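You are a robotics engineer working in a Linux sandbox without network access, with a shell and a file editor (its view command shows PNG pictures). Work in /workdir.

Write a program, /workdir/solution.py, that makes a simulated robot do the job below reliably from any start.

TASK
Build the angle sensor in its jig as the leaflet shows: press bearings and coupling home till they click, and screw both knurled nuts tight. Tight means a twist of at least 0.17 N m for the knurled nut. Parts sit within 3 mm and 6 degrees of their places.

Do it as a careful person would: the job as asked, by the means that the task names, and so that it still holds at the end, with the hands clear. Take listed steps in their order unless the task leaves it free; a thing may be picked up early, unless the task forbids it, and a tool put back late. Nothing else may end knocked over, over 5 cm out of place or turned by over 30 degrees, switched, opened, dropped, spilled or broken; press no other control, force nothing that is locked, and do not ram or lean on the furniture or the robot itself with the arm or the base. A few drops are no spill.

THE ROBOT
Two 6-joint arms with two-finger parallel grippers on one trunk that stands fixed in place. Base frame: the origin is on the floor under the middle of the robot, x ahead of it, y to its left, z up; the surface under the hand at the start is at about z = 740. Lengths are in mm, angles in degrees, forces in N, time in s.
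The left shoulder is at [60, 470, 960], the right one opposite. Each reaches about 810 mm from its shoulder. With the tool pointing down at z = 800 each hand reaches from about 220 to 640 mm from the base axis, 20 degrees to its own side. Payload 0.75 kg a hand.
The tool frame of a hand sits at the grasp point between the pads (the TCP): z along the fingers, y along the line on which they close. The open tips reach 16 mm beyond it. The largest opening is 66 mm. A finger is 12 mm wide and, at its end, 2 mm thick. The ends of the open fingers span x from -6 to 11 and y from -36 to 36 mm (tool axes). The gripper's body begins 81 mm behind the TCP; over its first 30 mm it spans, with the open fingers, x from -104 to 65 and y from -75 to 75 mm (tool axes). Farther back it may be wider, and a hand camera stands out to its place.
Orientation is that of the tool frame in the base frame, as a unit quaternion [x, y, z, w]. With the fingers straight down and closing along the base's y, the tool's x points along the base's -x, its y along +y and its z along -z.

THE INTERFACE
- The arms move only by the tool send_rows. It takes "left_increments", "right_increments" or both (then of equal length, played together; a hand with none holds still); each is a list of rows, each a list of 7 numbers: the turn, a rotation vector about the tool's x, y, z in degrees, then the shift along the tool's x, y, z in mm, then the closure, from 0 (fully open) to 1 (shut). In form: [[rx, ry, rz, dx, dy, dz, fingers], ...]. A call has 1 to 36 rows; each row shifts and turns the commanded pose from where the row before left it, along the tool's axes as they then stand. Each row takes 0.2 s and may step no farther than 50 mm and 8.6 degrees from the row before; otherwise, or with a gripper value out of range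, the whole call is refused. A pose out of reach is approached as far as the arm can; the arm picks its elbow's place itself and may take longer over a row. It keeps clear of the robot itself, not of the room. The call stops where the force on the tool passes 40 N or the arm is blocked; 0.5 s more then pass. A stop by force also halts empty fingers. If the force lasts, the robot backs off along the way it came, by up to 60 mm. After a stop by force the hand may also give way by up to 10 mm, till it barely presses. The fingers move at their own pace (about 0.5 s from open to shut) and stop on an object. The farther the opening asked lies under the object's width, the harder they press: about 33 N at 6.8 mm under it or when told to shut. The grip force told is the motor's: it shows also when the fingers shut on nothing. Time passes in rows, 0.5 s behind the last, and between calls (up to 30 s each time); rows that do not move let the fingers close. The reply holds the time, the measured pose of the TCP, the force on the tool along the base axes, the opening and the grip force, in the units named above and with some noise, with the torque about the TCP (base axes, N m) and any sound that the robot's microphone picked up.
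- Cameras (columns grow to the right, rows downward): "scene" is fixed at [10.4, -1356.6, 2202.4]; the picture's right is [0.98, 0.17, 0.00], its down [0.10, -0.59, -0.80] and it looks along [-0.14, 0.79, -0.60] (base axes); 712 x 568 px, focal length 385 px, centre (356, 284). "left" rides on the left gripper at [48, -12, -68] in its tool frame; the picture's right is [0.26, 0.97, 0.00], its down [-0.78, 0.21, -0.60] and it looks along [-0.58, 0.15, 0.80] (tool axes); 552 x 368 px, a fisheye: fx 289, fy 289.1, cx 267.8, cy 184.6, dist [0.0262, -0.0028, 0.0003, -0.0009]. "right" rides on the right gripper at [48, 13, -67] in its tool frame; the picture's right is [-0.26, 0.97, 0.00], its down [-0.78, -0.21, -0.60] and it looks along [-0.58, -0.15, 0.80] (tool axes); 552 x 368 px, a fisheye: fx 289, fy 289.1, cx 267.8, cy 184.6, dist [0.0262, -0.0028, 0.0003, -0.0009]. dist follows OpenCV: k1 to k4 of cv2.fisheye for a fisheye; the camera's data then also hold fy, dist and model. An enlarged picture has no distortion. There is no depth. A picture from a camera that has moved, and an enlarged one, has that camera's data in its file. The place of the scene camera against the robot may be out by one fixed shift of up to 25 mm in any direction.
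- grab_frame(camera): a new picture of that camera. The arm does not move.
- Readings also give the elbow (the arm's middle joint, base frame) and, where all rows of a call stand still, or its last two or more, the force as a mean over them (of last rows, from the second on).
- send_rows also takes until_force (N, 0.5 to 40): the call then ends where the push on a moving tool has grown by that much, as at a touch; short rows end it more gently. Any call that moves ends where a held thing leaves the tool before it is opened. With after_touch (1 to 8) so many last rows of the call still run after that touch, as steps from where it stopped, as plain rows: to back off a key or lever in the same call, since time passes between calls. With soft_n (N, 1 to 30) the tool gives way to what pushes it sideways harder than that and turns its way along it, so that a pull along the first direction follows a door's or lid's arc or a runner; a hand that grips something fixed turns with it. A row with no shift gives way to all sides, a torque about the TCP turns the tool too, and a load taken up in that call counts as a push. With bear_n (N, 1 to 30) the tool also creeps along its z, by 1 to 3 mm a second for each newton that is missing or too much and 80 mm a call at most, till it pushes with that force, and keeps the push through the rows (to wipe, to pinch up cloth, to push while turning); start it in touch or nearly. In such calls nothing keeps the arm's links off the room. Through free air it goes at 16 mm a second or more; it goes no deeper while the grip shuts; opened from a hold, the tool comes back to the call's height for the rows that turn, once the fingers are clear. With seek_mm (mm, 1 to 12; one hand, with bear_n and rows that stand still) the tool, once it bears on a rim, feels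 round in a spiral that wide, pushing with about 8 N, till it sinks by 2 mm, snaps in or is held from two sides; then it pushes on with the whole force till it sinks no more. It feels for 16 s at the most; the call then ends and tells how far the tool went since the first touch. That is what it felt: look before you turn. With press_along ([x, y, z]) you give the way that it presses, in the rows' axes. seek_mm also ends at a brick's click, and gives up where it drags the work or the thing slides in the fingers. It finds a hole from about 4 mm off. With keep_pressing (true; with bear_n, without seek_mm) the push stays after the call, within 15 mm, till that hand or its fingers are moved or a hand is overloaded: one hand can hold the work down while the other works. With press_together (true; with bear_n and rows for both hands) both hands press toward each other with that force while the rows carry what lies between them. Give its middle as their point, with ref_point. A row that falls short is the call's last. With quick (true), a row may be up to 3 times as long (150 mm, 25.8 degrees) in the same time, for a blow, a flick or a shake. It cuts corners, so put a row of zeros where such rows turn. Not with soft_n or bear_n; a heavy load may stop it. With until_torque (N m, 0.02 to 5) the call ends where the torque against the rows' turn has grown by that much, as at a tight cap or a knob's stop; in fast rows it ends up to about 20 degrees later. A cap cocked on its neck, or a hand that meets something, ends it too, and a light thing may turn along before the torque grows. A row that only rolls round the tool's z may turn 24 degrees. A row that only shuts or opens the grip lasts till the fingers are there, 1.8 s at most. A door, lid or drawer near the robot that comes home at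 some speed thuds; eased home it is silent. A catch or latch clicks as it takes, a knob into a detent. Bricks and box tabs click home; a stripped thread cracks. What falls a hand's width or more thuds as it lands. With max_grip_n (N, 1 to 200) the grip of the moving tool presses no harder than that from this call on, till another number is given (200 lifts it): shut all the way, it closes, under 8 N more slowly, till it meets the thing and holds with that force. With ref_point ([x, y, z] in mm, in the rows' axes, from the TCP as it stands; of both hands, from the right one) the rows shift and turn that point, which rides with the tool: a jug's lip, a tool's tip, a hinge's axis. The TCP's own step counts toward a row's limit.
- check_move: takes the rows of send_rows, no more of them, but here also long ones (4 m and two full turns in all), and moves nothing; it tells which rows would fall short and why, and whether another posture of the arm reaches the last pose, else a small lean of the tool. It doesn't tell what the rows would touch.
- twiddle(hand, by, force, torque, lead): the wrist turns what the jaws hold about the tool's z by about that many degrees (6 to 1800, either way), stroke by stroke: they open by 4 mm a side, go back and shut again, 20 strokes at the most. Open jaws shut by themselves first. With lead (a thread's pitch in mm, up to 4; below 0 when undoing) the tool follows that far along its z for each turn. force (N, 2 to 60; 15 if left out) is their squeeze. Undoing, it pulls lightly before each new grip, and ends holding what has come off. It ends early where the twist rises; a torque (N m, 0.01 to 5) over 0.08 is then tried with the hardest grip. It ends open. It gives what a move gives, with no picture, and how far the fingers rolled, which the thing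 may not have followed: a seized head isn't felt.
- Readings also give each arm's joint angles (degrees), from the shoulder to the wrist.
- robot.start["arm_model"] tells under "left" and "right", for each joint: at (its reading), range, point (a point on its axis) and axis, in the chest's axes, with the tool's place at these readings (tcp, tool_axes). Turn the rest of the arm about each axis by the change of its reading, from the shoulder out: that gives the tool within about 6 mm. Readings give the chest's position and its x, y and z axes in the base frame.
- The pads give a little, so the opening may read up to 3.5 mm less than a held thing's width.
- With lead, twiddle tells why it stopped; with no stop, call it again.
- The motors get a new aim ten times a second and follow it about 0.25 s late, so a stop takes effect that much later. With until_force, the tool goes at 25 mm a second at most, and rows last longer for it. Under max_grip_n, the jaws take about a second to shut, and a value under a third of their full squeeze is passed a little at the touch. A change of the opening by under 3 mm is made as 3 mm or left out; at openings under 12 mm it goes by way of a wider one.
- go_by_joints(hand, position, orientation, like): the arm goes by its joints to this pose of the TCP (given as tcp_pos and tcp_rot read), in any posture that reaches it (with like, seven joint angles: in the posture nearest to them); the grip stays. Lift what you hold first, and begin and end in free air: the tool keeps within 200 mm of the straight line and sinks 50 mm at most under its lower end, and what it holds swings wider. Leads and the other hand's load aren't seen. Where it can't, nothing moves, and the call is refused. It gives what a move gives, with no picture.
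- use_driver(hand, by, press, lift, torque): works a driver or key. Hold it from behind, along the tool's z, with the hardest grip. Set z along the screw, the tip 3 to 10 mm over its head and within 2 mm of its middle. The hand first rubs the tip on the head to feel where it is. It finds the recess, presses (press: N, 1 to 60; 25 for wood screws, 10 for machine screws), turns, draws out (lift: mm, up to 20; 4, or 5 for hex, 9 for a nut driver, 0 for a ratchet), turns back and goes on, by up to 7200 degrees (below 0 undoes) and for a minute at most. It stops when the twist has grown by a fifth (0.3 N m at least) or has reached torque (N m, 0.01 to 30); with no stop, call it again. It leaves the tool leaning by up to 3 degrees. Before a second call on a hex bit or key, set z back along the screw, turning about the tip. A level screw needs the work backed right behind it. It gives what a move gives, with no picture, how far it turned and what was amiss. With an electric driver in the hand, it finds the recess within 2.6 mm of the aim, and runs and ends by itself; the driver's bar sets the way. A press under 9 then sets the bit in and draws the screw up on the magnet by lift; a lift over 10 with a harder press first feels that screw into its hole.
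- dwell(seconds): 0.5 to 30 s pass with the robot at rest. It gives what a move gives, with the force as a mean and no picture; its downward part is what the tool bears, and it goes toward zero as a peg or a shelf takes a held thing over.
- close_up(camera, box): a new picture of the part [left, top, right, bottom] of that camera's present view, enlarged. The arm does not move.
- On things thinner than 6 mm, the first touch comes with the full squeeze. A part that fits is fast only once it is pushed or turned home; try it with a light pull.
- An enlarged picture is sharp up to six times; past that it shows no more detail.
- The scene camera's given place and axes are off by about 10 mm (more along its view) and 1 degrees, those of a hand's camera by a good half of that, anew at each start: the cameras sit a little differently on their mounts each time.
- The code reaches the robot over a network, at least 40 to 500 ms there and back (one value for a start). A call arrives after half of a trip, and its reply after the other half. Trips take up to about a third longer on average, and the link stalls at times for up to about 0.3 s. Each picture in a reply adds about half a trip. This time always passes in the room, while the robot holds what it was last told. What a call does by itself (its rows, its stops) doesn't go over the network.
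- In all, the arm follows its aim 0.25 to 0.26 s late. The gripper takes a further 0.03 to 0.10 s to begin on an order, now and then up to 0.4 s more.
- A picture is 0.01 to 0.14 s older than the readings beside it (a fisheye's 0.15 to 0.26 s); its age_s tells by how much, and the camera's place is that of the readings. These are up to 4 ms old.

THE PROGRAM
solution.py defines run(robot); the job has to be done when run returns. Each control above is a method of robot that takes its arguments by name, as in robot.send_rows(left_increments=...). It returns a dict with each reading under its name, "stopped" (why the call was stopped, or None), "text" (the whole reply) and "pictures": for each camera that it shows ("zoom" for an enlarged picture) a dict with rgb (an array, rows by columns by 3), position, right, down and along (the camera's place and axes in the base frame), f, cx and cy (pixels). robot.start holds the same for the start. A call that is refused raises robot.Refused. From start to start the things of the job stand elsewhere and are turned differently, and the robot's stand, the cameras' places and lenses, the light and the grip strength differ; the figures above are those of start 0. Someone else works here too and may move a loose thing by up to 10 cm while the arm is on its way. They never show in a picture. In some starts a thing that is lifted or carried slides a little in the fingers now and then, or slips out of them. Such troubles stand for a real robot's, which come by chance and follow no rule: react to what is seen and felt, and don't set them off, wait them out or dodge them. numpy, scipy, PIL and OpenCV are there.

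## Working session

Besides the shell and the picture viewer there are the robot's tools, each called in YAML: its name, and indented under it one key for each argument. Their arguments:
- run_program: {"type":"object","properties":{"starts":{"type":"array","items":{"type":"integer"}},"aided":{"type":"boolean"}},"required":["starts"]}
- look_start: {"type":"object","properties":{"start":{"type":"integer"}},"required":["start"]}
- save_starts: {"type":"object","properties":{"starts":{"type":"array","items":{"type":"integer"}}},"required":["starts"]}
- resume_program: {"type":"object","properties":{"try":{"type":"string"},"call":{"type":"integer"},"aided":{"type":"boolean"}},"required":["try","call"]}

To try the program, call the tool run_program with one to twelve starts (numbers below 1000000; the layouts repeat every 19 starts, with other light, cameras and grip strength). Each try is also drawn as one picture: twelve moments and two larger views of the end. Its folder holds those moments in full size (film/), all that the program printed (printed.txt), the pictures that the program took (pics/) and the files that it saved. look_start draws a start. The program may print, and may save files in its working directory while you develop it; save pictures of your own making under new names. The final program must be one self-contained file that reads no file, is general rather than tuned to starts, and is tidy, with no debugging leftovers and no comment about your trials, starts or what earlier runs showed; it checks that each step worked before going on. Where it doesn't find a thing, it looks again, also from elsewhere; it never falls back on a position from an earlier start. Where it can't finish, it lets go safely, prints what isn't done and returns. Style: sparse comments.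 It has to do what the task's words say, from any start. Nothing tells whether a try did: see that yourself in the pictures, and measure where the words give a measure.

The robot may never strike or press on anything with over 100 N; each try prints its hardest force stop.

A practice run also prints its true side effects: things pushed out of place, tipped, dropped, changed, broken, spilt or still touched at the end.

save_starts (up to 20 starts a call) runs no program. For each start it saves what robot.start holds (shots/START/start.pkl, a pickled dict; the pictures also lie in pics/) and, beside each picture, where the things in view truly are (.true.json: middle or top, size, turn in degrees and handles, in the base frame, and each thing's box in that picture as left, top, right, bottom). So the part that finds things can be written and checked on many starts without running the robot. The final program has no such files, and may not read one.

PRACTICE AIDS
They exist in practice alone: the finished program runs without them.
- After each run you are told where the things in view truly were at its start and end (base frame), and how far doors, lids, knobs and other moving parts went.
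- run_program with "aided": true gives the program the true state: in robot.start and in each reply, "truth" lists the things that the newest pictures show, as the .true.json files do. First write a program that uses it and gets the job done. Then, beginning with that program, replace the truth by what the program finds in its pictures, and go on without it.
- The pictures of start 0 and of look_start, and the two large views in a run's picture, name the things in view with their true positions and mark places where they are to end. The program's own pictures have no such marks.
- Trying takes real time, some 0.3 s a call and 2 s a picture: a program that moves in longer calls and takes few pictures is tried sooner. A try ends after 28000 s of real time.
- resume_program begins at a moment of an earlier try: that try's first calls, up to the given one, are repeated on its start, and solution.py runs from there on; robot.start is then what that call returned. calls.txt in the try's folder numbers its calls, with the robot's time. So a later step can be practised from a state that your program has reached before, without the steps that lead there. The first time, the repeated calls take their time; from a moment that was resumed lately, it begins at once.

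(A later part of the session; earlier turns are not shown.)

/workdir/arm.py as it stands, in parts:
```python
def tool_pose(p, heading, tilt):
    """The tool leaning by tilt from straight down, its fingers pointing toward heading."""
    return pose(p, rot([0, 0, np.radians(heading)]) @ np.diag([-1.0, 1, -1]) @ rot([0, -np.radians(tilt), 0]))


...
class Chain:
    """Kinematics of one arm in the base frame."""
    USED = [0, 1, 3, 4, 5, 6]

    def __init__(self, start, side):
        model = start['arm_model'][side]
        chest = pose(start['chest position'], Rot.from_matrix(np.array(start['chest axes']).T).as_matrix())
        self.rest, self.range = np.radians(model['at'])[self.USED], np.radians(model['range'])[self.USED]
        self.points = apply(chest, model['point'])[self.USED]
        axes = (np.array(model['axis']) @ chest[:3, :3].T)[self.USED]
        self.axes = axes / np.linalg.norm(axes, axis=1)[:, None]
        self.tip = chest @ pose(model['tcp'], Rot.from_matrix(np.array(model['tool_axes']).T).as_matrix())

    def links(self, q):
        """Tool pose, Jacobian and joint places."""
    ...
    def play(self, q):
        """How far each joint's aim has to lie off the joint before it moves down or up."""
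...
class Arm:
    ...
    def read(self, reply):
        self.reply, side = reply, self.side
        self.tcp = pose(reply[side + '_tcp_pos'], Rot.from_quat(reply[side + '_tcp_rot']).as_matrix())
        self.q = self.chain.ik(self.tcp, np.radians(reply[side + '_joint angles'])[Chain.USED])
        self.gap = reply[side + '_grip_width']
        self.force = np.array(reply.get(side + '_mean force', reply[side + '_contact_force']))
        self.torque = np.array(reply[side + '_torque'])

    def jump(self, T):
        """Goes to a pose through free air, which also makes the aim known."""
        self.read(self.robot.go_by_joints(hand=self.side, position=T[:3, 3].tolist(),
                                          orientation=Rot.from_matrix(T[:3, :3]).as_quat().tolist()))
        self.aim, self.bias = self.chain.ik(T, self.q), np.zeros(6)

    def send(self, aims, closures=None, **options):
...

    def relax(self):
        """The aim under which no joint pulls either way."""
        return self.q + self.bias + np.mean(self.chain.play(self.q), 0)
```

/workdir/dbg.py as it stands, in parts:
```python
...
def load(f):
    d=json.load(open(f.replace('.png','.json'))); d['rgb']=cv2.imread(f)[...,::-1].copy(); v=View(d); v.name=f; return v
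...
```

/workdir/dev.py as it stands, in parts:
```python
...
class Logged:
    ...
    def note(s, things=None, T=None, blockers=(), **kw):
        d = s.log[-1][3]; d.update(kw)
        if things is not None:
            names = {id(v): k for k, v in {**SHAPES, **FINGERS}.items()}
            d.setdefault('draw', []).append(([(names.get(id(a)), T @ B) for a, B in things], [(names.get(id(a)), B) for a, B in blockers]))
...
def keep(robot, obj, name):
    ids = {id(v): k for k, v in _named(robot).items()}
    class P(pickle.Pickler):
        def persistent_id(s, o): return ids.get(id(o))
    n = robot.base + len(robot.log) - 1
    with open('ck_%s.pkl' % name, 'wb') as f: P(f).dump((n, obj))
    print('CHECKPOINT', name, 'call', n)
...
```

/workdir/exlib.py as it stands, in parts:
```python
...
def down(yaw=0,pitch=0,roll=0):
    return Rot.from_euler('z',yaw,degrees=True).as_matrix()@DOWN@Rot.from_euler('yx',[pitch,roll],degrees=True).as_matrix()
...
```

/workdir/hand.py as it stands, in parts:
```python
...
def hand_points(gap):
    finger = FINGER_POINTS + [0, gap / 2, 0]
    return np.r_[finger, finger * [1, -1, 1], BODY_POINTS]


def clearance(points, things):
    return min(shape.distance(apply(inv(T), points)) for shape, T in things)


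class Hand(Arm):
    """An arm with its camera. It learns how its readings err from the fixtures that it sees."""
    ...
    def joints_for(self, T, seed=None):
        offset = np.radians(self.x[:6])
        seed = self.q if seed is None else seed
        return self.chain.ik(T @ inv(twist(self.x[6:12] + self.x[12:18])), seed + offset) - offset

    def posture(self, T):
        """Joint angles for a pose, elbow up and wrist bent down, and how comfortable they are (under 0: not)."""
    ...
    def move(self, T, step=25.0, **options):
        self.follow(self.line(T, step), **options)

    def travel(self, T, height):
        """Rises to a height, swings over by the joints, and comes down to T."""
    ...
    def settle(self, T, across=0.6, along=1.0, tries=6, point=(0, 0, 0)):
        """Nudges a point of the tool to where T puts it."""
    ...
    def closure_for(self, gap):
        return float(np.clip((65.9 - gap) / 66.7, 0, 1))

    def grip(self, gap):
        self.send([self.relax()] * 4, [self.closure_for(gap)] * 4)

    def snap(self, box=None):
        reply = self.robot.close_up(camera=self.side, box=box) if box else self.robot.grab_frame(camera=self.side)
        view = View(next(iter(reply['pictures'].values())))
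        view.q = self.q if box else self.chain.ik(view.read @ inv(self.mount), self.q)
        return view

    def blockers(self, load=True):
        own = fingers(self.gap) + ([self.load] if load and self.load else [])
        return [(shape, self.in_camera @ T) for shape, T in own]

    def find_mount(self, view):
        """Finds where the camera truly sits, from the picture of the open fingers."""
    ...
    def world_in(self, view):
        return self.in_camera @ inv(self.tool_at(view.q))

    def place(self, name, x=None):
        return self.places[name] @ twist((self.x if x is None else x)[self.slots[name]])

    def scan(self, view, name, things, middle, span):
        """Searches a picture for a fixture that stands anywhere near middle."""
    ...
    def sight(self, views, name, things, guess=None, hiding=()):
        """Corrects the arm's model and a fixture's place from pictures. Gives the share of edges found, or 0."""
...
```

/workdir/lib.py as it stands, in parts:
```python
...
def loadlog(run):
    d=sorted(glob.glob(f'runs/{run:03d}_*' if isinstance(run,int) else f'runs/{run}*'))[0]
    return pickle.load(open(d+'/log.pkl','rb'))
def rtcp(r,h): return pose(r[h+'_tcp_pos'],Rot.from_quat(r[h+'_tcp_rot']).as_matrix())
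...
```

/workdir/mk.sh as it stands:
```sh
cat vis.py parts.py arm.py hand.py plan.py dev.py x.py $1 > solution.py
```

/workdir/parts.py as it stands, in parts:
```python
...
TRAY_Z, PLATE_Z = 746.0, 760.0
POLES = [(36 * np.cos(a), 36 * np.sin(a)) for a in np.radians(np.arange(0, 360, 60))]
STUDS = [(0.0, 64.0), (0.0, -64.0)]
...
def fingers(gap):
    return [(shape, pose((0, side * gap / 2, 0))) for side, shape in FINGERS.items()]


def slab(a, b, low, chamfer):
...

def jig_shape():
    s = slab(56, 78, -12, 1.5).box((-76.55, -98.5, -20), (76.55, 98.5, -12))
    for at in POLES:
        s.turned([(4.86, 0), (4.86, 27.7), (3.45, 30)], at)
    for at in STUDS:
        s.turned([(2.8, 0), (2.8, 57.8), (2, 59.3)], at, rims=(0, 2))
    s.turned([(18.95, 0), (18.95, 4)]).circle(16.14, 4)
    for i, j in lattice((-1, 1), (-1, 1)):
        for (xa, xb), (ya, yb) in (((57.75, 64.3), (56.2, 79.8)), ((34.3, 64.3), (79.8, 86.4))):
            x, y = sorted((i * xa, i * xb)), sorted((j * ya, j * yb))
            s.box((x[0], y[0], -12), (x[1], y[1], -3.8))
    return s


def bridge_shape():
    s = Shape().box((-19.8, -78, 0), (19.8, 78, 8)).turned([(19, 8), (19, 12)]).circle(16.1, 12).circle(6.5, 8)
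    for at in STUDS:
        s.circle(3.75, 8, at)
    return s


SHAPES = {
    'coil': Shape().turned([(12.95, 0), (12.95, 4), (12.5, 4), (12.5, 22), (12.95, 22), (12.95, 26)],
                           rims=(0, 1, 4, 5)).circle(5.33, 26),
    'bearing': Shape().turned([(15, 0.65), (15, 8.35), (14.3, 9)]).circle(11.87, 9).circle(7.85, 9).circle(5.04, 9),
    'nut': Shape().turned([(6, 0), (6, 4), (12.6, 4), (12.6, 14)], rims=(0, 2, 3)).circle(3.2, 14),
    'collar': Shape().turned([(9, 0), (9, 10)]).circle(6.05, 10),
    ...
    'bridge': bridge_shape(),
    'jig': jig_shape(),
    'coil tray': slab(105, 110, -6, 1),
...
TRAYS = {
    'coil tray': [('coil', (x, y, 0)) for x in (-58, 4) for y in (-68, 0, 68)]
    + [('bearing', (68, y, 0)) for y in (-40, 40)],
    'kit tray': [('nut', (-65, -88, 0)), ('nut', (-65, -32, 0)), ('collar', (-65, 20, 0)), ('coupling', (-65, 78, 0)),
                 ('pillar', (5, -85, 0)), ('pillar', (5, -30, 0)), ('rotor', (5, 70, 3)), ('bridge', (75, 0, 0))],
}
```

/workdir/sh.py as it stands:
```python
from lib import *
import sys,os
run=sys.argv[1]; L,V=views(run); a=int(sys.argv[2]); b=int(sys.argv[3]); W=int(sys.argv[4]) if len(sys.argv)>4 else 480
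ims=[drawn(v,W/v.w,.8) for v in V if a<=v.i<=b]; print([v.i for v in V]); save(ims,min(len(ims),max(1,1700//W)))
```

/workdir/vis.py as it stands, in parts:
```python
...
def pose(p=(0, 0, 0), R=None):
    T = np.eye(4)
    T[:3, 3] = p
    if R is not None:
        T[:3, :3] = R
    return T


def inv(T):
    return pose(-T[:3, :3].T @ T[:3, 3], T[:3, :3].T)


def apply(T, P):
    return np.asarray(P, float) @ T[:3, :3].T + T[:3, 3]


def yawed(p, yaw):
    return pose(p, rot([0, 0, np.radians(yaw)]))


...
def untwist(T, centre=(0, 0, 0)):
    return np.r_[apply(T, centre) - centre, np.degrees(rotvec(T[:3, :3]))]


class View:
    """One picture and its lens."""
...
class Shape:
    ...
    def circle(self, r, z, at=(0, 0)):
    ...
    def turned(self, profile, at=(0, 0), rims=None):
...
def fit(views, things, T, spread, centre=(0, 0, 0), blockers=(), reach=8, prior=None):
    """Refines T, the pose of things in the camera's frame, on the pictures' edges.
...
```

```bash
cd /workdir; python - <<'E'
import re
s=open('parts.py').read()
a=s.index('def jig_shape'); b=s.index('def bridge_shape')
s=s[:a]+'''def plate_shape():
    s = slab(56, 78, -12, 1.5)
    for at in POLES:
        s.turned([(4.86, 0), (4.86, 27.7), (3.45, 30)], at)
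    for at in STUDS:
        s.turned([(2.8, 0), (2.8, 57.8), (2, 59.3)], at, rims=(0, 2))
    return s.turned([(18.95, 0), (18.95, 4)]).circle(16.14, 4)


'''+s[b:]
s=s.replace("'jig': jig_shape(),","'plate': plate_shape(),")
open('parts.py','w').write(s)
s=open('arm.py').read()
s=s.replace('''    USED = [0, 1, 3, 4, 5, 6]
''','''    USED = [0, 1, 3, 4, 5, 6]
    STIFFNESS = np.array([155, 300, 300, 40, 155, 40]) * 1000.0
''')
s=s.replace('''    def relax(self):''','''    def bearing_down(self, q, force, point):
        """The aim under which a point of the tool pushes straight down and not along the surface."""
        T, J, _ = self.chain.links(q)
        push = np.array([0, 0, -force])
        bend = J.T @ np.r_[push, np.cross(T[:3, :3] @ point, push)] / Chain.STIFFNESS
        low, high = self.chain.play(q)
        return q + self.bias + (high + low) / 2 + np.clip(bend / 0.004, -1, 1) * (high - low) / 2 + bend

    def relax(self):''')
open('arm.py','w').write(s)
s=open('hand.py').read()
s=s.replace("'jig'","'plate'")
s+='''
    def loosen(self, name, shift, turn):
        """Allows for a fixture having been nudged."""
        slot = self.slots[name]
        self.cov[slot, slot] += np.diag(np.array([shift, shift, 0, 0, 0, turn]) ** 2.0)

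    def see(self, view, shape, T, spread, others=(), reach=8):
        """Refines a thing's pose in the room. Gives the pose and the share of its edges that were found."""
        W, things = self.world_in(view), [(shape, np.eye(4))]
        blockers = self.blockers() + [(s, W @ B) for s, B in others]
        found, share, left = fit([view], things, W @ T, spread, blockers=blockers, reach=reach)
        self.robot.note(things=things, T=found, blockers=blockers)  # DEV
        print('  see share %.2f' % share, untwist(inv(W @ T) @ found), np.sqrt(np.diag(left)))  # DEV
        return inv(W) @ found, share

    def see_load(self, view, spread=(1.5, 1.5, 1.5, 4, 4, 2)):
        """Refines how the load sits in the fingers."""
        (shape, held), blockers = self.load, self.blockers(False)
        things = [(shape, np.eye(4))]
        found, share, left = fit([view], things, self.in_camera @ held, spread, inv(held)[:3, 3] + inv(held)[:3, :3] @ CORNER, blockers)
        self.robot.note(things=things, T=found, blockers=blockers)  # DEV
        print('  load share %.2f' % share, untwist(inv(self.in_camera @ held) @ found), np.sqrt(np.diag(left)))  # DEV
        self.load = shape, inv(self.in_camera) @ found
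        return share
'''
open('hand.py','w').write(s)
E
cat > plan.py <<'E'
CORNER = np.array([8.5, 0, 16])
SAFE_Z = 885.0


def up(height):
    return pose((0, 0, height))


def grasp_pose(foot, heading, tilt, low):
    """The tool's pose round an upright part, with the fingers' lowest corner low above the part's foot."""
    T = tool_pose((0, 0, 0), heading, tilt)
    T[:3, 3] = apply(yawed(foot, heading), (-1.0, 0, low)) - T[:3, :3] @ CORNER
    return T


def merit(hand, T, points, things, rise):
    """How well a pose suits the arm and how much room it leaves round the hand; under 0 it won't do."""
    comfort = hand.posture(T)[1]
    if comfort > 0:
        comfort = min(comfort, hand.posture(up(rise) @ T)[1] + 4)
    if comfort <= 0:
        return comfort - 20
    room = clearance(apply(T, points), things)
    return room if room < 0 else min(room, comfort / 2, 5) + 0.3 * min(room, 8) + 0.1 * min(comfort, 25)


def best_grasp(hand, foot, tilt, low, gap, things, rise=45, headings=range(-120, 121, 5)):
    """Merit and heading of the best way to stand round a part."""
    points = hand_points(gap)
    return max((merit(hand, grasp_pose(foot, h, tilt, low), points, things, rise), h) for h in headings)
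E
cat > task.py <<'E'
class Trouble(Exception):
    pass


# Width where the fingers take it, and height of the fingertips over its foot.
GRIPS = {'bearing': (30, 3.5), 'coil': (25.9, 15), 'rotor': (9.7, 50), 'collar': (18, 3), 'pillar': (16, 29),
         'bridge': (39.6, 2.5), 'nut': (25.2, 6), 'coupling': (24, 9)}
TILTS = (30, 35, 40, 45)


class Part:
    def __init__(self, kind, frame, at):
        self.kind, self.shape, self.frame, self.T = kind, SHAPES[kind], frame, pose(at)


class Job:
    def __init__(self, robot):
        self.robot = robot
        self.left, self.right = Hand(robot, 'left', 'coil tray'), Hand(robot, 'right', 'kit tray')
        self.parts = [Part(kind, tray, at) for tray, items in TRAYS.items() for kind, at in items]

    def things(self, frame, but=None):
        return [(SHAPES[frame], np.eye(4))] + [(p.shape, p.T) for p in self.parts if p.frame == frame and p is not but]

    def around(self, hand, but=None):
        """All that stands in a hand's half of the bench, in the base frame."""
        return [(s, hand.place(frame) @ T) for frame in hand.places for s, T in self.things(frame, but)]

    def look(self, hand, frame, but=None):
        view = hand.snap()
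        if hand.load:
            hand.see_load(view)
        if not hand.sight([view], frame, self.things(frame, but)):
            raise Trouble('the %s is not where it was' % frame)
        return view

    def park(self, hand):
        hand.travel(tool_pose((400, 290 * hand.sign, 960), -15 * hand.sign, 15), SAFE_Z)

    def survey(self, hand):
        s = hand.sign
        hand.jump(tool_pose((410, 280 * s, 1020), -10 * s, 0))
        hand.move(tool_pose((410, 280 * s, 1015), -10 * s, 0))
        view = hand.snap()
        print('mount', hand.find_mount(view))
        print(hand.scan(view, hand.tray, self.things(hand.tray), (540, 280 * s, TRAY_Z), (170, 130)))
        hand.move(tool_pose((430, 110 * s, 950), -44 * s, 15))
        print(hand.scan(hand.snap(), 'plate', self.things('plate'), (540, 0, PLATE_Z), (60, 60)))
        for x, y, heading in ((470, 10, -10), (520, 70, -80)):
            hand.move(tool_pose((x, y * s, 885), heading * s, 35))
            self.look(hand, 'plate')
        self.park(hand)

    def plan(self, hand, part, seat, rise):
        """Tilt, and headings for taking a part and for setting it down."""
        width, low = GRIPS[part.kind]
        source, target = hand.place(part.frame) @ part.T, apply(hand.place('plate'), seat)
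        things, options = self.around(hand, part), []
        for tilt in TILTS:
            give, heading = best_grasp(hand, target, tilt, low, width + 5, things, rise)
            if give > 0:
                take, start = best_grasp(hand, source[:3, 3], tilt, low, width + 14, things)
                options.append((min(take, give) + 0.2 * (take + give), tilt, start, heading, take, give))
        print('plan', part.kind, np.array(options))  # DEV
        if not options or max(options)[0] < 0:
            raise Trouble('no way to handle the %s' % part.kind)
        return max(options)[1:4]

    def pick(self, hand, part, tilt, heading):
        width, low = GRIPS[part.kind]

        def grasp():
            return grasp_pose((hand.place(part.frame) @ part.T)[:3, 3], heading, tilt, low)

        hand.closure = hand.closure_for(width + 14)
        hand.travel(up(45) @ grasp(), SAFE_Z)
        self.look(hand, part.frame)
        hand.move(up(14) @ grasp())
        view = self.look(hand, part.frame)
        T, share = hand.see(view, part.shape, hand.place(part.frame) @ part.T, [1.5, 1.5, 0.2, 0.2, 0.2, 2], self.around(hand, part))
        part.T = inv(hand.place(part.frame)) @ T
        hand.move(grasp(), 7)
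        hand.settle(grasp(), 1.3, 1.0, point=CORNER)
        show(hand, 'down', grasp())  # DEV
        hand.grip(-9)
        show(hand, 'shut', grasp())  # DEV
        if abs(hand.gap - width + 1.8) > 2.5:
            raise Trouble('missed the %s' % part.kind)
        held = inv(hand.tool) @ yawed(T[:3, 3], heading)
        held[:3, 3] -= [0, held[1, 3], 0]
        hand.load, part.frame = (part.shape, held), None
        hand.move(up(15) @ hand.tool, 5, learn=0)
        hand.see_load(hand.snap())

    def over(self, hand, seat, heading, z):
        """The tool's pose that holds the load upright over its seat, with its foot at height z."""
        T = inv(hand.load[1])
        return yawed(apply(hand.place('plate'), (*seat[:2], z)), heading - np.degrees(np.arctan2(T[1, 2], T[0, 2]))) @ T

    def foot(self, hand):
        return (inv(hand.place('plate')) @ hand.tool @ hand.load[1])[:3, 3]

    def lower(self, hand, seat, heading, z, enough):
        """Lowers the load toward height z, a little harder each time, till it is no higher than enough."""
        extra = 0
        for _ in range(4):
            hand.move(self.over(hand, seat, heading, z - extra), 4, learn=0)
            foot = self.foot(hand)
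            print('  lower to %.1f extra %.1f' % (z, extra), foot - [*seat[:2], 0], 'F', hand.force)  # DEV
            if foot[2] < enough:
                return True
            extra += min(foot[2] - z, 2)
        return False

    def insert(self, hand, seat, heading, mouth):
        for _ in range(6):
            hand.move(self.over(hand, seat, heading, mouth + 5), 10)
            self.look(hand, 'plate')
            hand.settle(self.over(hand, seat, heading, mouth + 5), 0.5, 2, point=hand.load[1][:3, 3])
            print('  hover', self.foot(hand) - [*seat[:2], 0], hand.reply['clock'])  # DEV
            inside = max(mouth - 4, seat[2])
            if self.lower(hand, seat, heading, inside, inside + 1.5) and (
                    self.foot(hand)[2] < seat[2] + 1.2 or self.lower(hand, seat, heading, seat[2], seat[2] + 1.2)):
                return
            hand.loosen('plate', 0.3, 0.2)
        raise Trouble('it would not go in')

    def mount(self, hand, part, seat, mouth):
        tilt, start, heading = self.plan(hand, part, seat, mouth - seat[2] + 20)
        self.pick(hand, part, tilt, start)
        hand.travel(self.over(hand, seat, heading, mouth + 20), SAFE_Z)
        self.look(hand, 'plate')
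        self.insert(hand, seat, heading, mouth)
        hand.grip(GRIPS[part.kind][0] + 5)
        hand.load, part.frame, part.T = None, 'plate', pose(seat)
        for each in self.left, self.right:
            each.loosen('plate', 0.3, 0.2)
        hand.move(up(max(mouth - seat[2], 20)) @ grasp_pose(apply(hand.place('plate'), seat), heading, tilt, GRIPS[part.kind][1]), 6, learn=0)
        view = self.look(hand, 'plate', part)
        hand.see(view, part.shape, hand.place('plate') @ part.T, [1, 1, 2, 2, 2, 2], self.around(hand, part))
        print('TRUTH', [(t['centre'], t['foot_top_z'], t['tilt']) for t in hand.reply.get('truth', []) if np.hypot(*(np.array(t['centre'][:2]) - (540, 0) - seat[:2])) < 10])  # DEV
        return tilt, heading

    def press(self, hand, at, gap, tilt, heading):
        """Pushes with both fingertips on a face at this point of the plate till something clicks."""
        def tips(height):
            return grasp_pose(apply(hand.place('plate'), at), heading, tilt, height)

        hand.grip(gap)
        hand.move(tips(5), 8)
        self.look(hand, 'plate')
        hand.settle(tips(5), 0.7, 2, point=CORNER)
        hand.move(tips(-1), 3, learn=0)
        show(hand, 'touch', tips(0))  # DEV
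        for force in (6, 12, 18, 24, 29, 33):
            last, aim = hand.aim, hand.bearing_down(hand.joints_for(tips(-0.5)), force, CORNER)
            hand.send([last + (aim - last) * t for t in (0.5, 1, 1, 1)])
            show(hand, 'push %d' % force, tips(0))  # DEV
            if 'snap' in hand.reply['text']:
                break
        hand.move(tips(15), 5, learn=0)
        hand.loosen('plate', 0.5, 0.3)
E
cat > x.py <<'E'
def show(h, what, T=None):
    print(' ', what, 't', h.reply['clock'], 'miss', untwist(h.tool @ inv(T), apply(T, CORNER)) if T is not None else '', 'F', h.force, 'gap', h.gap, h.reply[h.side + '_gripper_force'], h.reply['stopped'] or '', [l for l in h.reply['text'].split('\n') if 'hear' in l])
E
echo 'cat vis.py parts.py arm.py hand.py plan.py dev.py x.py task.py $1 > solution.py' > mk.sh
cat > e.py <<'E'
@logged
def run(robot):
    j = Job(robot); L, R, P = j.left, j.right, j.parts
    j.survey(R); j.survey(L); keep(robot, j, 'survey')
    t, h = j.mount(L, P[6], (0, 0, 1), 4); j.press(L, (0, 0, 10), 20, t, h); P[6].T = pose((0, 0, 0)); keep(robot, j, 'bearing')
    for k, i in ((5, 3), (0, 5), (4, 4), (1, 2), (3, 0), (2, 1)):
        j.mount(L, P[i], (*POLES[k], 0), 30); keep(robot, j, 'coil%d' % k)
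    j.park(L); keep(robot, j, 'coils')
E
sh mk.sh e.py
```

```text
(no output)
```

run_program:
  starts: [1]
  aided: true

```text
start 1: the program ran to its end; ended at 70 s after 42 calls; force stops 0; side effects: none; picture: runs/022_start1/film.png
truly, at the start (base frame, mm): red coil middle [403.0, 236.0, 759.0], turned -88.0 degrees; yellow coil middle [463.0, 306.0, 759.0], turned -88.0 degrees; blue coil middle [401.0, 304.0, 759.0], turned -88.0 degrees; red coil middle [467.0, 170.0, 759.0], turned -88.0 degrees; yellow coil middle [405.0, 168.0, 759.0], turned -88.0 degrees; blue coil middle [465.0, 238.0, 759.0], turned -88.0 degrees; sensor rotor middle [519.0, -235.0, 784.0], turned -88.0 degrees; brass collar middle [451.0, -288.0, 751.0], turned -88.0 degrees; bearing bridge middle [591.0, -302.0, 752.0], turned -88.0 degrees; white pillar middle [523.0, -335.0, 767.0], turned -88.0 degrees; white pillar middle [525.0, -390.0, 767.0], turned -88.0 degrees; ball bearing middle [527.0, 280.0, 750.0], turned -88.0 degrees; knurled nut middle [453.0, -340.0, 753.0], turned -88.0 degrees; ball bearing middle [530.0, 200.0, 750.0], turned -88.0 degrees; knurled nut middle [455.0, -396.0, 753.0], turned -88.0 degrees; shaft coupling middle [448.0, -230.0, 759.0], turned -88.0 degrees
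truly, at the end (base frame, mm): red coil middle [403.0, 236.0, 759.0], turned -88.0 degrees; yellow coil middle [463.0, 306.0, 759.0], turned -88.0 degrees; red coil middle [467.0, 170.0, 759.0], turned -88.0 degrees; yellow coil middle [405.0, 168.0, 759.0], turned -88.0 degrees; blue coil middle [465.0, 238.0, 759.0], turned -88.0 degrees; sensor rotor middle [519.0, -235.0, 784.0], turned -88.0 degrees; brass collar middle [451.0, -288.0, 751.0], turned -88.0 degrees; bearing bridge middle [591.0, -302.0, 752.0], turned -88.0 degrees; white pillar middle [523.0, -335.0, 767.0], turned -88.0 degrees; white pillar middle [525.0, -390.0, 767.0], turned -88.0 degrees; ball bearing middle [527.0, 280.0, 750.0], turned -88.0 degrees; knurled nut middle [453.0, -340.0, 753.0], turned -88.0 degrees; ball bearing middle [540.0, 0.0, 766.0], turned -38.0 degrees; knurled nut middle [455.0, -396.0, 753.0], turned -88.0 degrees; shaft coupling middle [448.0, -230.0, 759.0], turned -88.0 degrees; stator plate middle [540.0, 0.0, 784.0], turned -90.0 degrees
EXC Traceback (most recent call last):
  File "solution.py", line 784, in run
    try: main(R)
         ~~~~^^^
  File "solution.py", line 974, in run
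    t, h = j.mount(L, P[6], (0, 0, 1), 4); j.press(L, (0, 0, 10), 20, t, h); P[6].T = pose((0, 0, 0)); keep(robot, j, 'bearing')
           ~~~~~~~^^^^^^^^^^^^^^^^^^^^^^^
  File "solution.py", line 946, in mount
    view = self.look(hand, 'plate', part)
  File "solution.py", line 841, in look
    raise Trouble('the %s is not where it was' % frame)
<run_path>.Trouble: the plate is not where it was

calls 42 real 68 cpu 9
```

```bash
cd /workdir; cat runs/022*/out.txt | cut -c1-170 | head -120
```

```text
mount 0.7010073305928624
  sight kit tray share 0.72 odd 2.7 [-0.02  0.01  5.51 -0.9  -2.81 -0.02] [0.16 0.13 0.35 0.2  0.17 0.09]
True
  sight plate share 0.62 odd 0.3 [-0.08 -0.05 -0.49  0.16 -0.29 -0.01] [0.42 0.36 0.67 0.29 0.31 0.19]
True
  sight plate share 0.66 odd 0.8 [-0.85  0.08  0.07 -0.08 -0.12 -0.09] [0.22 0.07 0.2  0.13 0.19 0.14]
  sight plate share 0.61 odd 1.3 [ 0.37 -1.35 -0.07  0.    0.01 -0.23] [0.1  0.29 0.27 0.17 0.15 0.1 ]
mount 0.736484288836862
  sight coil tray share 0.76 odd 2.1 [-0.01  0.01  3.71 -2.27 -1.09 -0.02] [0.15 0.12 0.4  0.24 0.21 0.09]
True
  sight plate share 0.63 odd 0.7 [-0.09  0.05  1.23 -0.63  0.12 -0.01] [0.43 0.4  0.71 0.29 0.31 0.2 ]
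True
  sight plate share 0.65 odd 0.6 [-0.74 -0.86 -0.96 -0.31  0.01 -0.07] [0.24 0.08 0.22 0.15 0.2  0.14]
  sight plate share 0.61 odd 2.5 [-1.99  0.23 -0.38  0.07  0.59 -0.11] [0.11 0.3  0.27 0.16 0.15 0.11]
CHECKPOINT survey call 20
plan bearing [[  3.95  30.   -80.   -30.     9.45   1.72]]
  sight coil tray share 0.72 odd 2.5 [ 0.2  -1.41  1.14  0.13  0.05  0.04] [0.14 0.14 0.22 0.16 0.1  0.12]
  sight coil tray share 0.73 odd 7.5 [ 0.62 -0.34  0.25 -0.05 -0.07 -0.07] [0.07 0.11 0.1  0.08 0.07 0.07]
  see share 0.70 [-0.06 -0.07 -0.04  0.02 -0.    0.  ] [0.11 0.25 0.18 0.19 0.19 2.  ]
  down t 47.4 miss [-0.67 -0.57 -0.7   0.22  0.06  0.13] F [-4.1  1.9  2. ] gap 44.0 0.1  []
  shut t 48.8 miss [ 0.19 -0.88 -0.51  0.05 -0.13  0.09] F [ 2.09 -0.66  0.32] gap 28.5 33.5  []
  load share 0.68 [ 0.18  0.08 -0.22  0.02 -0.58  0.  ] [0.65 0.13 0.37 0.6  0.57 2.  ]
  load share 0.74 [-0.63 -0.05  0.33  0.13  0.2   0.  ] [0.58 0.11 0.33 0.56 0.53 2.  ]
  sight plate share 0.69 odd 0.6 [-0.23  0.33 -0.09 -0.06  0.04  0.01] [0.08 0.04 0.08 0.07 0.11 0.07]
  load share 0.68 [ 0.05  0.02 -0.04  0.08  0.03 -0.  ] [0.58 0.12 0.32 0.59 0.58 2.  ]
  sight plate share 0.66 odd 1.3 [-0.21  0.04 -0.05  0.    0.01  0.04] [0.07 0.04 0.07 0.06 0.09 0.06]
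  hover [ 0.31 -0.5  10.59] 65.4
  lower to 1.0 extra 0.0 [-0.39  0.51  1.49] F [ 0.2 -0.2  3.2]
  sight plate share 0.64 odd 62.6 [ 0.15 -0.2   1.45 -0.07 -0.04  0.04] [0.07 0.04 0.07 0.06 0.08 0.07]
Traceback (most recent call last):
  File "solution.py", line 784, in run
    try: main(R)
         ~~~~^^^
  File "solution.py", line 974, in run
    t, h = j.mount(L, P[6], (0, 0, 1), 4); j.press(L, (0, 0, 10), 20, t, h); P[6].T = pose((0, 0, 0)); keep(robot, j, 'bearing')
           ~~~~~~~^^^^^^^^^^^^^^^^^^^^^^^
  File "solution.py", line 946, in mount
    view = self.look(hand, 'plate', part)
  File "solution.py", line 841, in look
    raise Trouble('the %s is not where it was' % frame)
<run_path>.Trouble: the plate is not where it was
```

```bash
cd /workdir; cat > k4.py <<'E'
from lib import *
import sys
L=loadlog(int(sys.argv[1])); M={h:inv(rtcp(L[0][2],h))@View({**L[0][2]['pictures'][h],'rgb':np.zeros((2,2,3),np.uint8)}).read for h in('left','right')}
for i,(n,kw,r,c) in enumerate(L):
    if n=='grab_frame':
        h=kw['camera']; p=r['pictures'][h]; T=View({**p,'rgb':np.zeros((2,2,3),np.uint8)}).read@inv(M[h]); pr=L[i-1]
        rows=np.array(pr[1][h+'_increments']); R=rtcp(pr[2],h)
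        print(i,h,'moved since',T[:3,3]-R[:3,3],'age',p.get('age_s'),'dt %.2f'%(r.get('clock',0)-pr[2]['clock']),'last rows z',(rows[-4:,3:6]@R[:3,:3].T)[:,2])
print(r['text'])
E
python k4.py 22
```

```text
3 right moved since [-0.51 -0.04 -0.39] age 0.175 dt -2.20 last rows z [ 2.9  -4.69  0.  ]
5 right moved since [-0.12 -0.83 -0.41] age 0.191 dt -7.20 last rows z [-6.82 -7.11 -7.45  0.  ]
7 right moved since [-0.27 -0.65 -0.78] age 0.19 dt -10.30 last rows z [-6.89 -8.28 -8.43  0.  ]
9 right moved since [ 0.25 -1.49 -0.62] age 0.181 dt -14.00 last rows z [-0.66 -0.67 -0.64  0.  ]
13 left moved since [ 0.02 -0.25 -0.36] age 0.183 dt -21.50 last rows z [-0.3   9.73  0.  ]
15 left moved since [ 0.11 -0.67  0.14] age 0.165 dt -26.50 last rows z [-6.24 -6.65 -7.1   0.  ]
17 left moved since [ 0.68 -0.46 -0.23] age 0.184 dt -29.60 last rows z [-7.92 -9.22 -9.26  0.  ]
19 left moved since [-0.14 -0.31  0.32] age 0.185 dt -33.30 last rows z [-0.09 -0.15 -0.18  0.  ]
22 left moved since [-0.16 -0.53  0.04] age 0.172 dt -44.00 last rows z [-18.53 -18.53 -18.54   0.  ]
24 left moved since [-0.3  -0.61  0.03] age 0.179 dt -45.70 last rows z [  0.44 -14.91 -11.46   0.  ]
28 left moved since [ 0.16 -0.63  0.03] age 0.182 dt -50.40 last rows z [5.04 5.03 5.03 0.  ]
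30 left moved since [ 0.41 -0.21  0.22] age 0.183 dt -56.70 last rows z [-20.   -20.01 -20.01   0.  ]
32 left moved since [ 0.22 -0.43 -0.16] age 0.19 dt -58.20 last rows z [-0.15 -7.48 -7.51  0.  ]
42 left moved since [-0.03 -0.57  0.41] age 0.189 dt -70.20 last rows z [4.93 4.92 4.92 0.  ]
taken
```

```bash
cd /workdir; cat > k4.py <<'E'
from lib import *
import sys
for run in sys.argv[1:]:
  L=loadlog(run); V=lambda p:View({**p,'rgb':np.zeros((2,2,3),np.uint8)}).read
  for h in ('left',):
    M=inv(rtcp(L[0][2],h))@V(L[0][2]['pictures'][h]); print(run,h,'start',M[:3,3], L[0][2]['pictures'][h]['position'], L[0][2]['pictures'][h]['along'])
    D=np.array([untwist(inv(rtcp(L[i-1][2],h))@V(r['pictures'][h])@inv(M)) for i,(n,kw,r,c) in enumerate(L) if n=='grab_frame' and kw['camera']==h and h+'_tcp_pos' in L[i-1][2]])
    print(len(D),D.mean(0),D.std(0))
    if run=='022': print(D)
E
python k4.py 022 019 017 008_start0 009_start3 009_start5
```

```text
022 left start [ 47.92 -12.48 -68.17] [ 238.4   38.2 1140.8] [ 0.57  0.16 -0.8 ]
10 [-0.41 -0.27  0.19  0.01  0.09  0.07] [0.15 0.17 0.23 0.05 0.05 0.07]
[[-0.06 -0.24  0.36  0.08  0.07  0.14]
 [-0.55 -0.41  0.04  0.    0.03  0.14]
 [-0.47 -0.32  0.63 -0.05  0.13  0.14]
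 [-0.41 -0.21 -0.09  0.05  0.04  0.13]
 [-0.43 -0.28  0.22 -0.01  0.13  0.  ]
 [-0.47 -0.43  0.25 -0.04  0.1  -0.01]
 [-0.58  0.01  0.31  0.05  0.04 -0.05]
 [-0.51 -0.    0.04 -0.05  0.08  0.04]
 [-0.25 -0.27  0.36  0.09  0.19  0.1 ]
 [-0.41 -0.54 -0.2   0.01  0.1   0.1 ]]
019 left start [ 47.92 -12.48 -68.17] [ 238.4   38.2 1140.8] [ 0.57  0.16 -0.8 ]
12 [-0.33 -0.32  0.3   0.02  0.09  0.07] [0.11 0.16 0.1  0.05 0.05 0.05]
017 left start [ 47.92 -12.48 -68.17] [ 238.4   38.2 1140.8] [ 0.57  0.16 -0.8 ]
12 [-0.32 -0.29  0.24  0.02  0.09  0.06] [0.16 0.19 0.1  0.07 0.05 0.05]
008_start0 left start [ 47.51 -12.72 -67.95] [ 231.    70.2 1145.4] [ 0.57  0.16 -0.8 ]
0 nan nan
009_start3 left start [ 47.78 -12.25 -67.91] [ 348.5  122.2 1028.5] [ 0.57  0.16 -0.81]
3 [-0.54 -0.2  -0.17  0.01 -0.05 -0.03] [0.12 0.12 0.07 0.05 0.05 0.02]
009_start5 left start [ 47.61 -12.62 -68.25] [ 298.    66.5 1077. ] [ 0.57  0.16 -0.8 ]
3 [-0.15 -0.03  0.26 -0.03 -0.02  0.06] [0.16 0.14 0.14 0.01 0.09 0.05]/workdir/k4.py:8: RuntimeWarning: Mean of empty slice.
  print(len(D),D.mean(0),D.std(0))
numpy/_core/_methods.py:144: RuntimeWarning: invalid value encountered in scalar divide
  ret = ret.dtype.type(ret / rcount)
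numpy/_core/_methods.py:222: RuntimeWarning: Degrees of freedom <= 0 for slice
  ret = _var(a, axis=axis, dtype=dtype, out=out, ddof=ddof,
numpy/_core/_methods.py:180: RuntimeWarning: invalid value encountered in divide
  arrmean = um.true_divide(arrmean, div, out=arrmean,
numpy/_core/_methods.py:214: RuntimeWarning: invalid value encountered in scalar divide
  ret = ret.dtype.type(ret / rcount)
```

```bash
cd /workdir; python - <<'E'
s=open('hand.py').read()
a=s.index('    def snap'); b=s.index('    def blockers')
s=s[:a]+'''    def snap(self):
        self.read(self.robot.dwell(seconds=0.5))
        view = View(self.robot.grab_frame(camera=self.side)['pictures'][self.side])
        view.q = self.q
        return view

'''+s[b:]
open('hand.py','w').write(s)
E
sh mk.sh e.py
```

```text
(no output)
```

run_program:
  starts: [1]
  aided: true

```text
start 1: the program ran to its end; ended at 108 s after 74 calls; force stops 0; side effects: none; picture: runs/023_start1/film.png
truly, at the start (base frame, mm): red coil middle [403.0, 236.0, 759.0], turned -88.0 degrees; yellow coil middle [463.0, 306.0, 759.0], turned -88.0 degrees; blue coil middle [401.0, 304.0, 759.0], turned -88.0 degrees; red coil middle [467.0, 170.0, 759.0], turned -88.0 degrees; yellow coil middle [405.0, 168.0, 759.0], turned -88.0 degrees; blue coil middle [465.0, 238.0, 759.0], turned -88.0 degrees; sensor rotor middle [519.0, -235.0, 784.0], turned -88.0 degrees; brass collar middle [451.0, -288.0, 751.0], turned -88.0 degrees; bearing bridge middle [591.0, -302.0, 752.0], turned -88.0 degrees; white pillar middle [523.0, -335.0, 767.0], turned -88.0 degrees; white pillar middle [525.0, -390.0, 767.0], turned -88.0 degrees; ball bearing middle [527.0, 280.0, 750.0], turned -88.0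 degrees; knurled nut middle [453.0, -340.0, 753.0], turned -88.0 degrees; ball bearing middle [530.0, 200.0, 750.0], turned -88.0 degrees; knurled nut middle [455.0, -396.0, 753.0], turned -88.0 degrees; shaft coupling middle [448.0, -230.0, 759.0], turned -88.0 degrees
truly, at the end (base frame, mm): red coil middle [403.0, 236.0, 759.0], turned -88.0 degrees; yellow coil middle [463.0, 306.0, 759.0], turned -88.0 degrees; blue coil middle [401.0, 304.0, 759.0], turned -88.0 degrees; red coil middle [540.0, 210.0, 759.0], turned -89.0 degrees; yellow coil middle [405.0, 168.0, 759.0], turned -88.0 degrees; blue coil middle [465.0, 238.0, 759.0], turned -88.0 degrees; sensor rotor middle [519.0, -235.0, 784.0], turned -88.0 degrees; brass collar middle [451.0, -288.0, 751.0], turned -88.0 degrees; bearing bridge middle [591.0, -302.0, 752.0], turned -88.0 degrees; white pillar middle [523.0, -335.0, 767.0], turned -88.0 degrees; white pillar middle [525.0, -390.0, 767.0], turned -88.0 degrees; ball bearing middle [527.0, 280.0, 750.0], turned -88.0 degrees; knurled nut middle [453.0, -340.0, 753.0], turned -88.0 degrees; ball bearing middle [540.0, 0.0, 765.0], turned -137.0 degrees; knurled nut middle [455.0, -396.0, 753.0], turned -88.0 degrees; shaft coupling middle [448.0, -230.0, 759.0], turned -88.0 degrees
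EXC Traceback (most recent call last):
  File "solution.py", line 784, in run
    try: main(R)
         ~~~~^^^
  File "solution.py", line 976, in run
    j.mount(L, P[i], (*POLES[k], 0), 30); keep(robot, j, 'coil%d' % k)
    ~~~~~~~^^^^^^^^^^^^^^^^^^^^^^^^^^^^^
  File "solution.py", line 937, in mount
    self.pick(hand, part, tilt, start)
    ~~~~~~~~~^^^^^^^^^^^^^^^^^^^^^^^^^
  File "solution.py", line 895, in pick
    raise Trouble('missed the %s' % part.kind)
<run_path>.Trouble: missed the coil

calls 74 real 100 cpu 9
```

```bash
cd /workdir; sed -n '/CHECKPOINT survey/,$p' runs/023*/out.txt | sed 's/\] \[.*//' | cut -c1-170 | head -150
```

```text
CHECKPOINT survey call 28
plan bearing [[  4.24  30.    20.   -30.     9.45   1.95]]
  sight coil tray share 0.67 odd 0.9 [-0.1   0.2   0.55 -0.14  0.18 -0.02
  sight coil tray share 0.69 odd 1.5 [-0.26 -0.23 -0.11 -0.05  0.06  0.05
  see share 0.68 [ 0.06 -0.04 -0.02 -0.02 -0.    0.  
  down t 57.5 miss [-0.51 -0.47 -0.09 -0.12 -0.11  0.08] F [ 1.7 -0.5  0.9] gap 44.0 0.1  []
  shut t 58.9 miss [-0.93 -0.45  0.   -0.09  0.14  0.22] F [-0.23  1.8   0.83] gap 28.1 32.9  []
  load share 0.69 [-0.04  0.01  0.02 -0.09 -0.12  0.  
  load share 0.75 [-0.27  0.    0.11  0.05  0.07  0.  
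  sight plate share 0.68 odd 0.3 [-0.12  0.03  0.25 -0.01 -0.02  0.01
  load share 0.70 [ 0.26  0.02 -0.16  0.06 -0.03  0.  
  sight plate share 0.67 odd 1.5 [0.02 0.08 0.2  0.01 0.   0.07
  hover [ 0.23 -0.05  8.47] 72.7
  lower to 1.0 extra 0.0 [ 0.97 -1.09  3.13] F [-6.5  6.6  2.4]
  lower to 1.0 extra 2.0 [ 1.44 -1.64  2.94] F [-3.3  3.6  5.2]
  lower to 1.0 extra 3.9 [ 1.46 -0.99  1.34] F [-1.9  1.  10.5]
  sight plate share 0.68 odd 7.4 [ 0.57 -0.47  0.36 -0.03 -0.02 -0.05
  see share 0.62 [ 0.29 -0.06 -0.03  0.13 -0.12 -0.  
TRUTH [([540.0, 0.0, 766.0], [761.0, 770.0], 0), ([540.0, 0.0, 784.0], [748.0, 819.0], 0)]
  sight plate share 0.67 odd 4.3 [-0.19  0.18 -0.21 -0.    0.01  0.03
  touch t 89.0 miss [ 0.13 -0.31  0.31  0.08  0.06  0.01] F [-5.2  5.9  2.4] gap 20.0 0.0  []
  push 6 t 90.4 miss [ 0.53 -1.23 -0.67 -0.41 -0.07 -0.13] F [ 4.32 -4.41 11.97] gap 20.0 0.1  []
  push 12 t 91.8 miss [ 0.44 -0.95 -0.92 -0.29 -0.2   0.3 ] F [ 4.53 -5.08 14.27] gap 20.0 0.0  []
  push 18 t 93.2 miss [-0.2  -0.57 -1.75 -0.27  0.04 -0.09] F [ 7.37 -7.35 17.03] gap 20.4 0.9  ['heard: snap']
CHECKPOINT bearing call 66
plan coil [[  2.99  35.   -95.   -40.     9.88   0.84]
 [  4.27  40.    20.   -30.     9.85   1.92]
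 [  3.98  45.    15.   -20.     9.76   1.69]]
  sight coil tray share 0.59 odd 1.4 [-0.16 -0.66 -0.02 -0.09  0.12 -0.02
  sight coil tray share 0.56 odd 1.6 [-0.17 -0.05  0.22  0.07 -0.03  0.1 
  see share 0.06 [ 1.85  1.18  0.1   0.    0.   -0.  
  down t 106.6 miss [-0.6   1.06 -0.16  0.    0.06  0.11] F [-2.9  3.2  2.2] gap 40.0 0.1  []
  shut t 108.0 miss [-0.41  1.09  0.06  0.07  0.03  0.28] F [ 0.53 -0.81 -0.24] gap 0.0 24.9  []
Traceback (most recent call last):
  File "solution.py", line 784, in run
    try: main(R)
         ~~~~^^^
  File "solution.py", line 976, in run
    j.mount(L, P[i], (*POLES[k], 0), 30); keep(robot, j, 'coil%d' % k)
    ~~~~~~~^^^^^^^^^^^^^^^^^^^^^^^^^^^^^
  File "solution.py", line 937, in mount
    self.pick(hand, part, tilt, start)
    ~~~~~~~~~^^^^^^^^^^^^^^^^^^^^^^^^^
  File "solution.py", line 895, in pick
    raise Trouble('missed the %s' % part.kind)
<run_path>.Trouble: missed the coil
```

```bash
cd /workdir; cat > mv.py <<'E'
from lib import *
import sys
L=loadlog(sys.argv[1]); last=None
for i,(n,kw,r,c) in enumerate(L):
    if 'truth' in r:
        now=sorted((t['name'],tuple(t['centre']),t['tilt']) for t in r['truth'] if sys.argv[2] in t['name'])
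        if now!=last: print(i,n,r.get('clock'),r.get('left_tcp_pos'),[x for x in now if not last or x not in last])
        last=now
E
python mv.py 023 'red coil'; python sh.py 023 66 80 560
```

```text
0 start 0.0 [285.8, 51.4, 1072.4] [('red coil', (403.0, 236.0, 759.0), 0), ('red coil', (467.0, 170.0, 759.0), 0)]
67 send_rows 101.3 [454.0, 162.2, 820.9] [('red coil', (529.0, 203.0, 759.0), 0)]
68 dwell 102.3 [453.9, 162.5, 820.6] [('red coil', (540.0, 210.0, 759.0), 0)]
[4, 7, 10, 13, 18, 21, 24, 27, 31, 34, 40, 43, 46, 55, 59, 69, 72]
```

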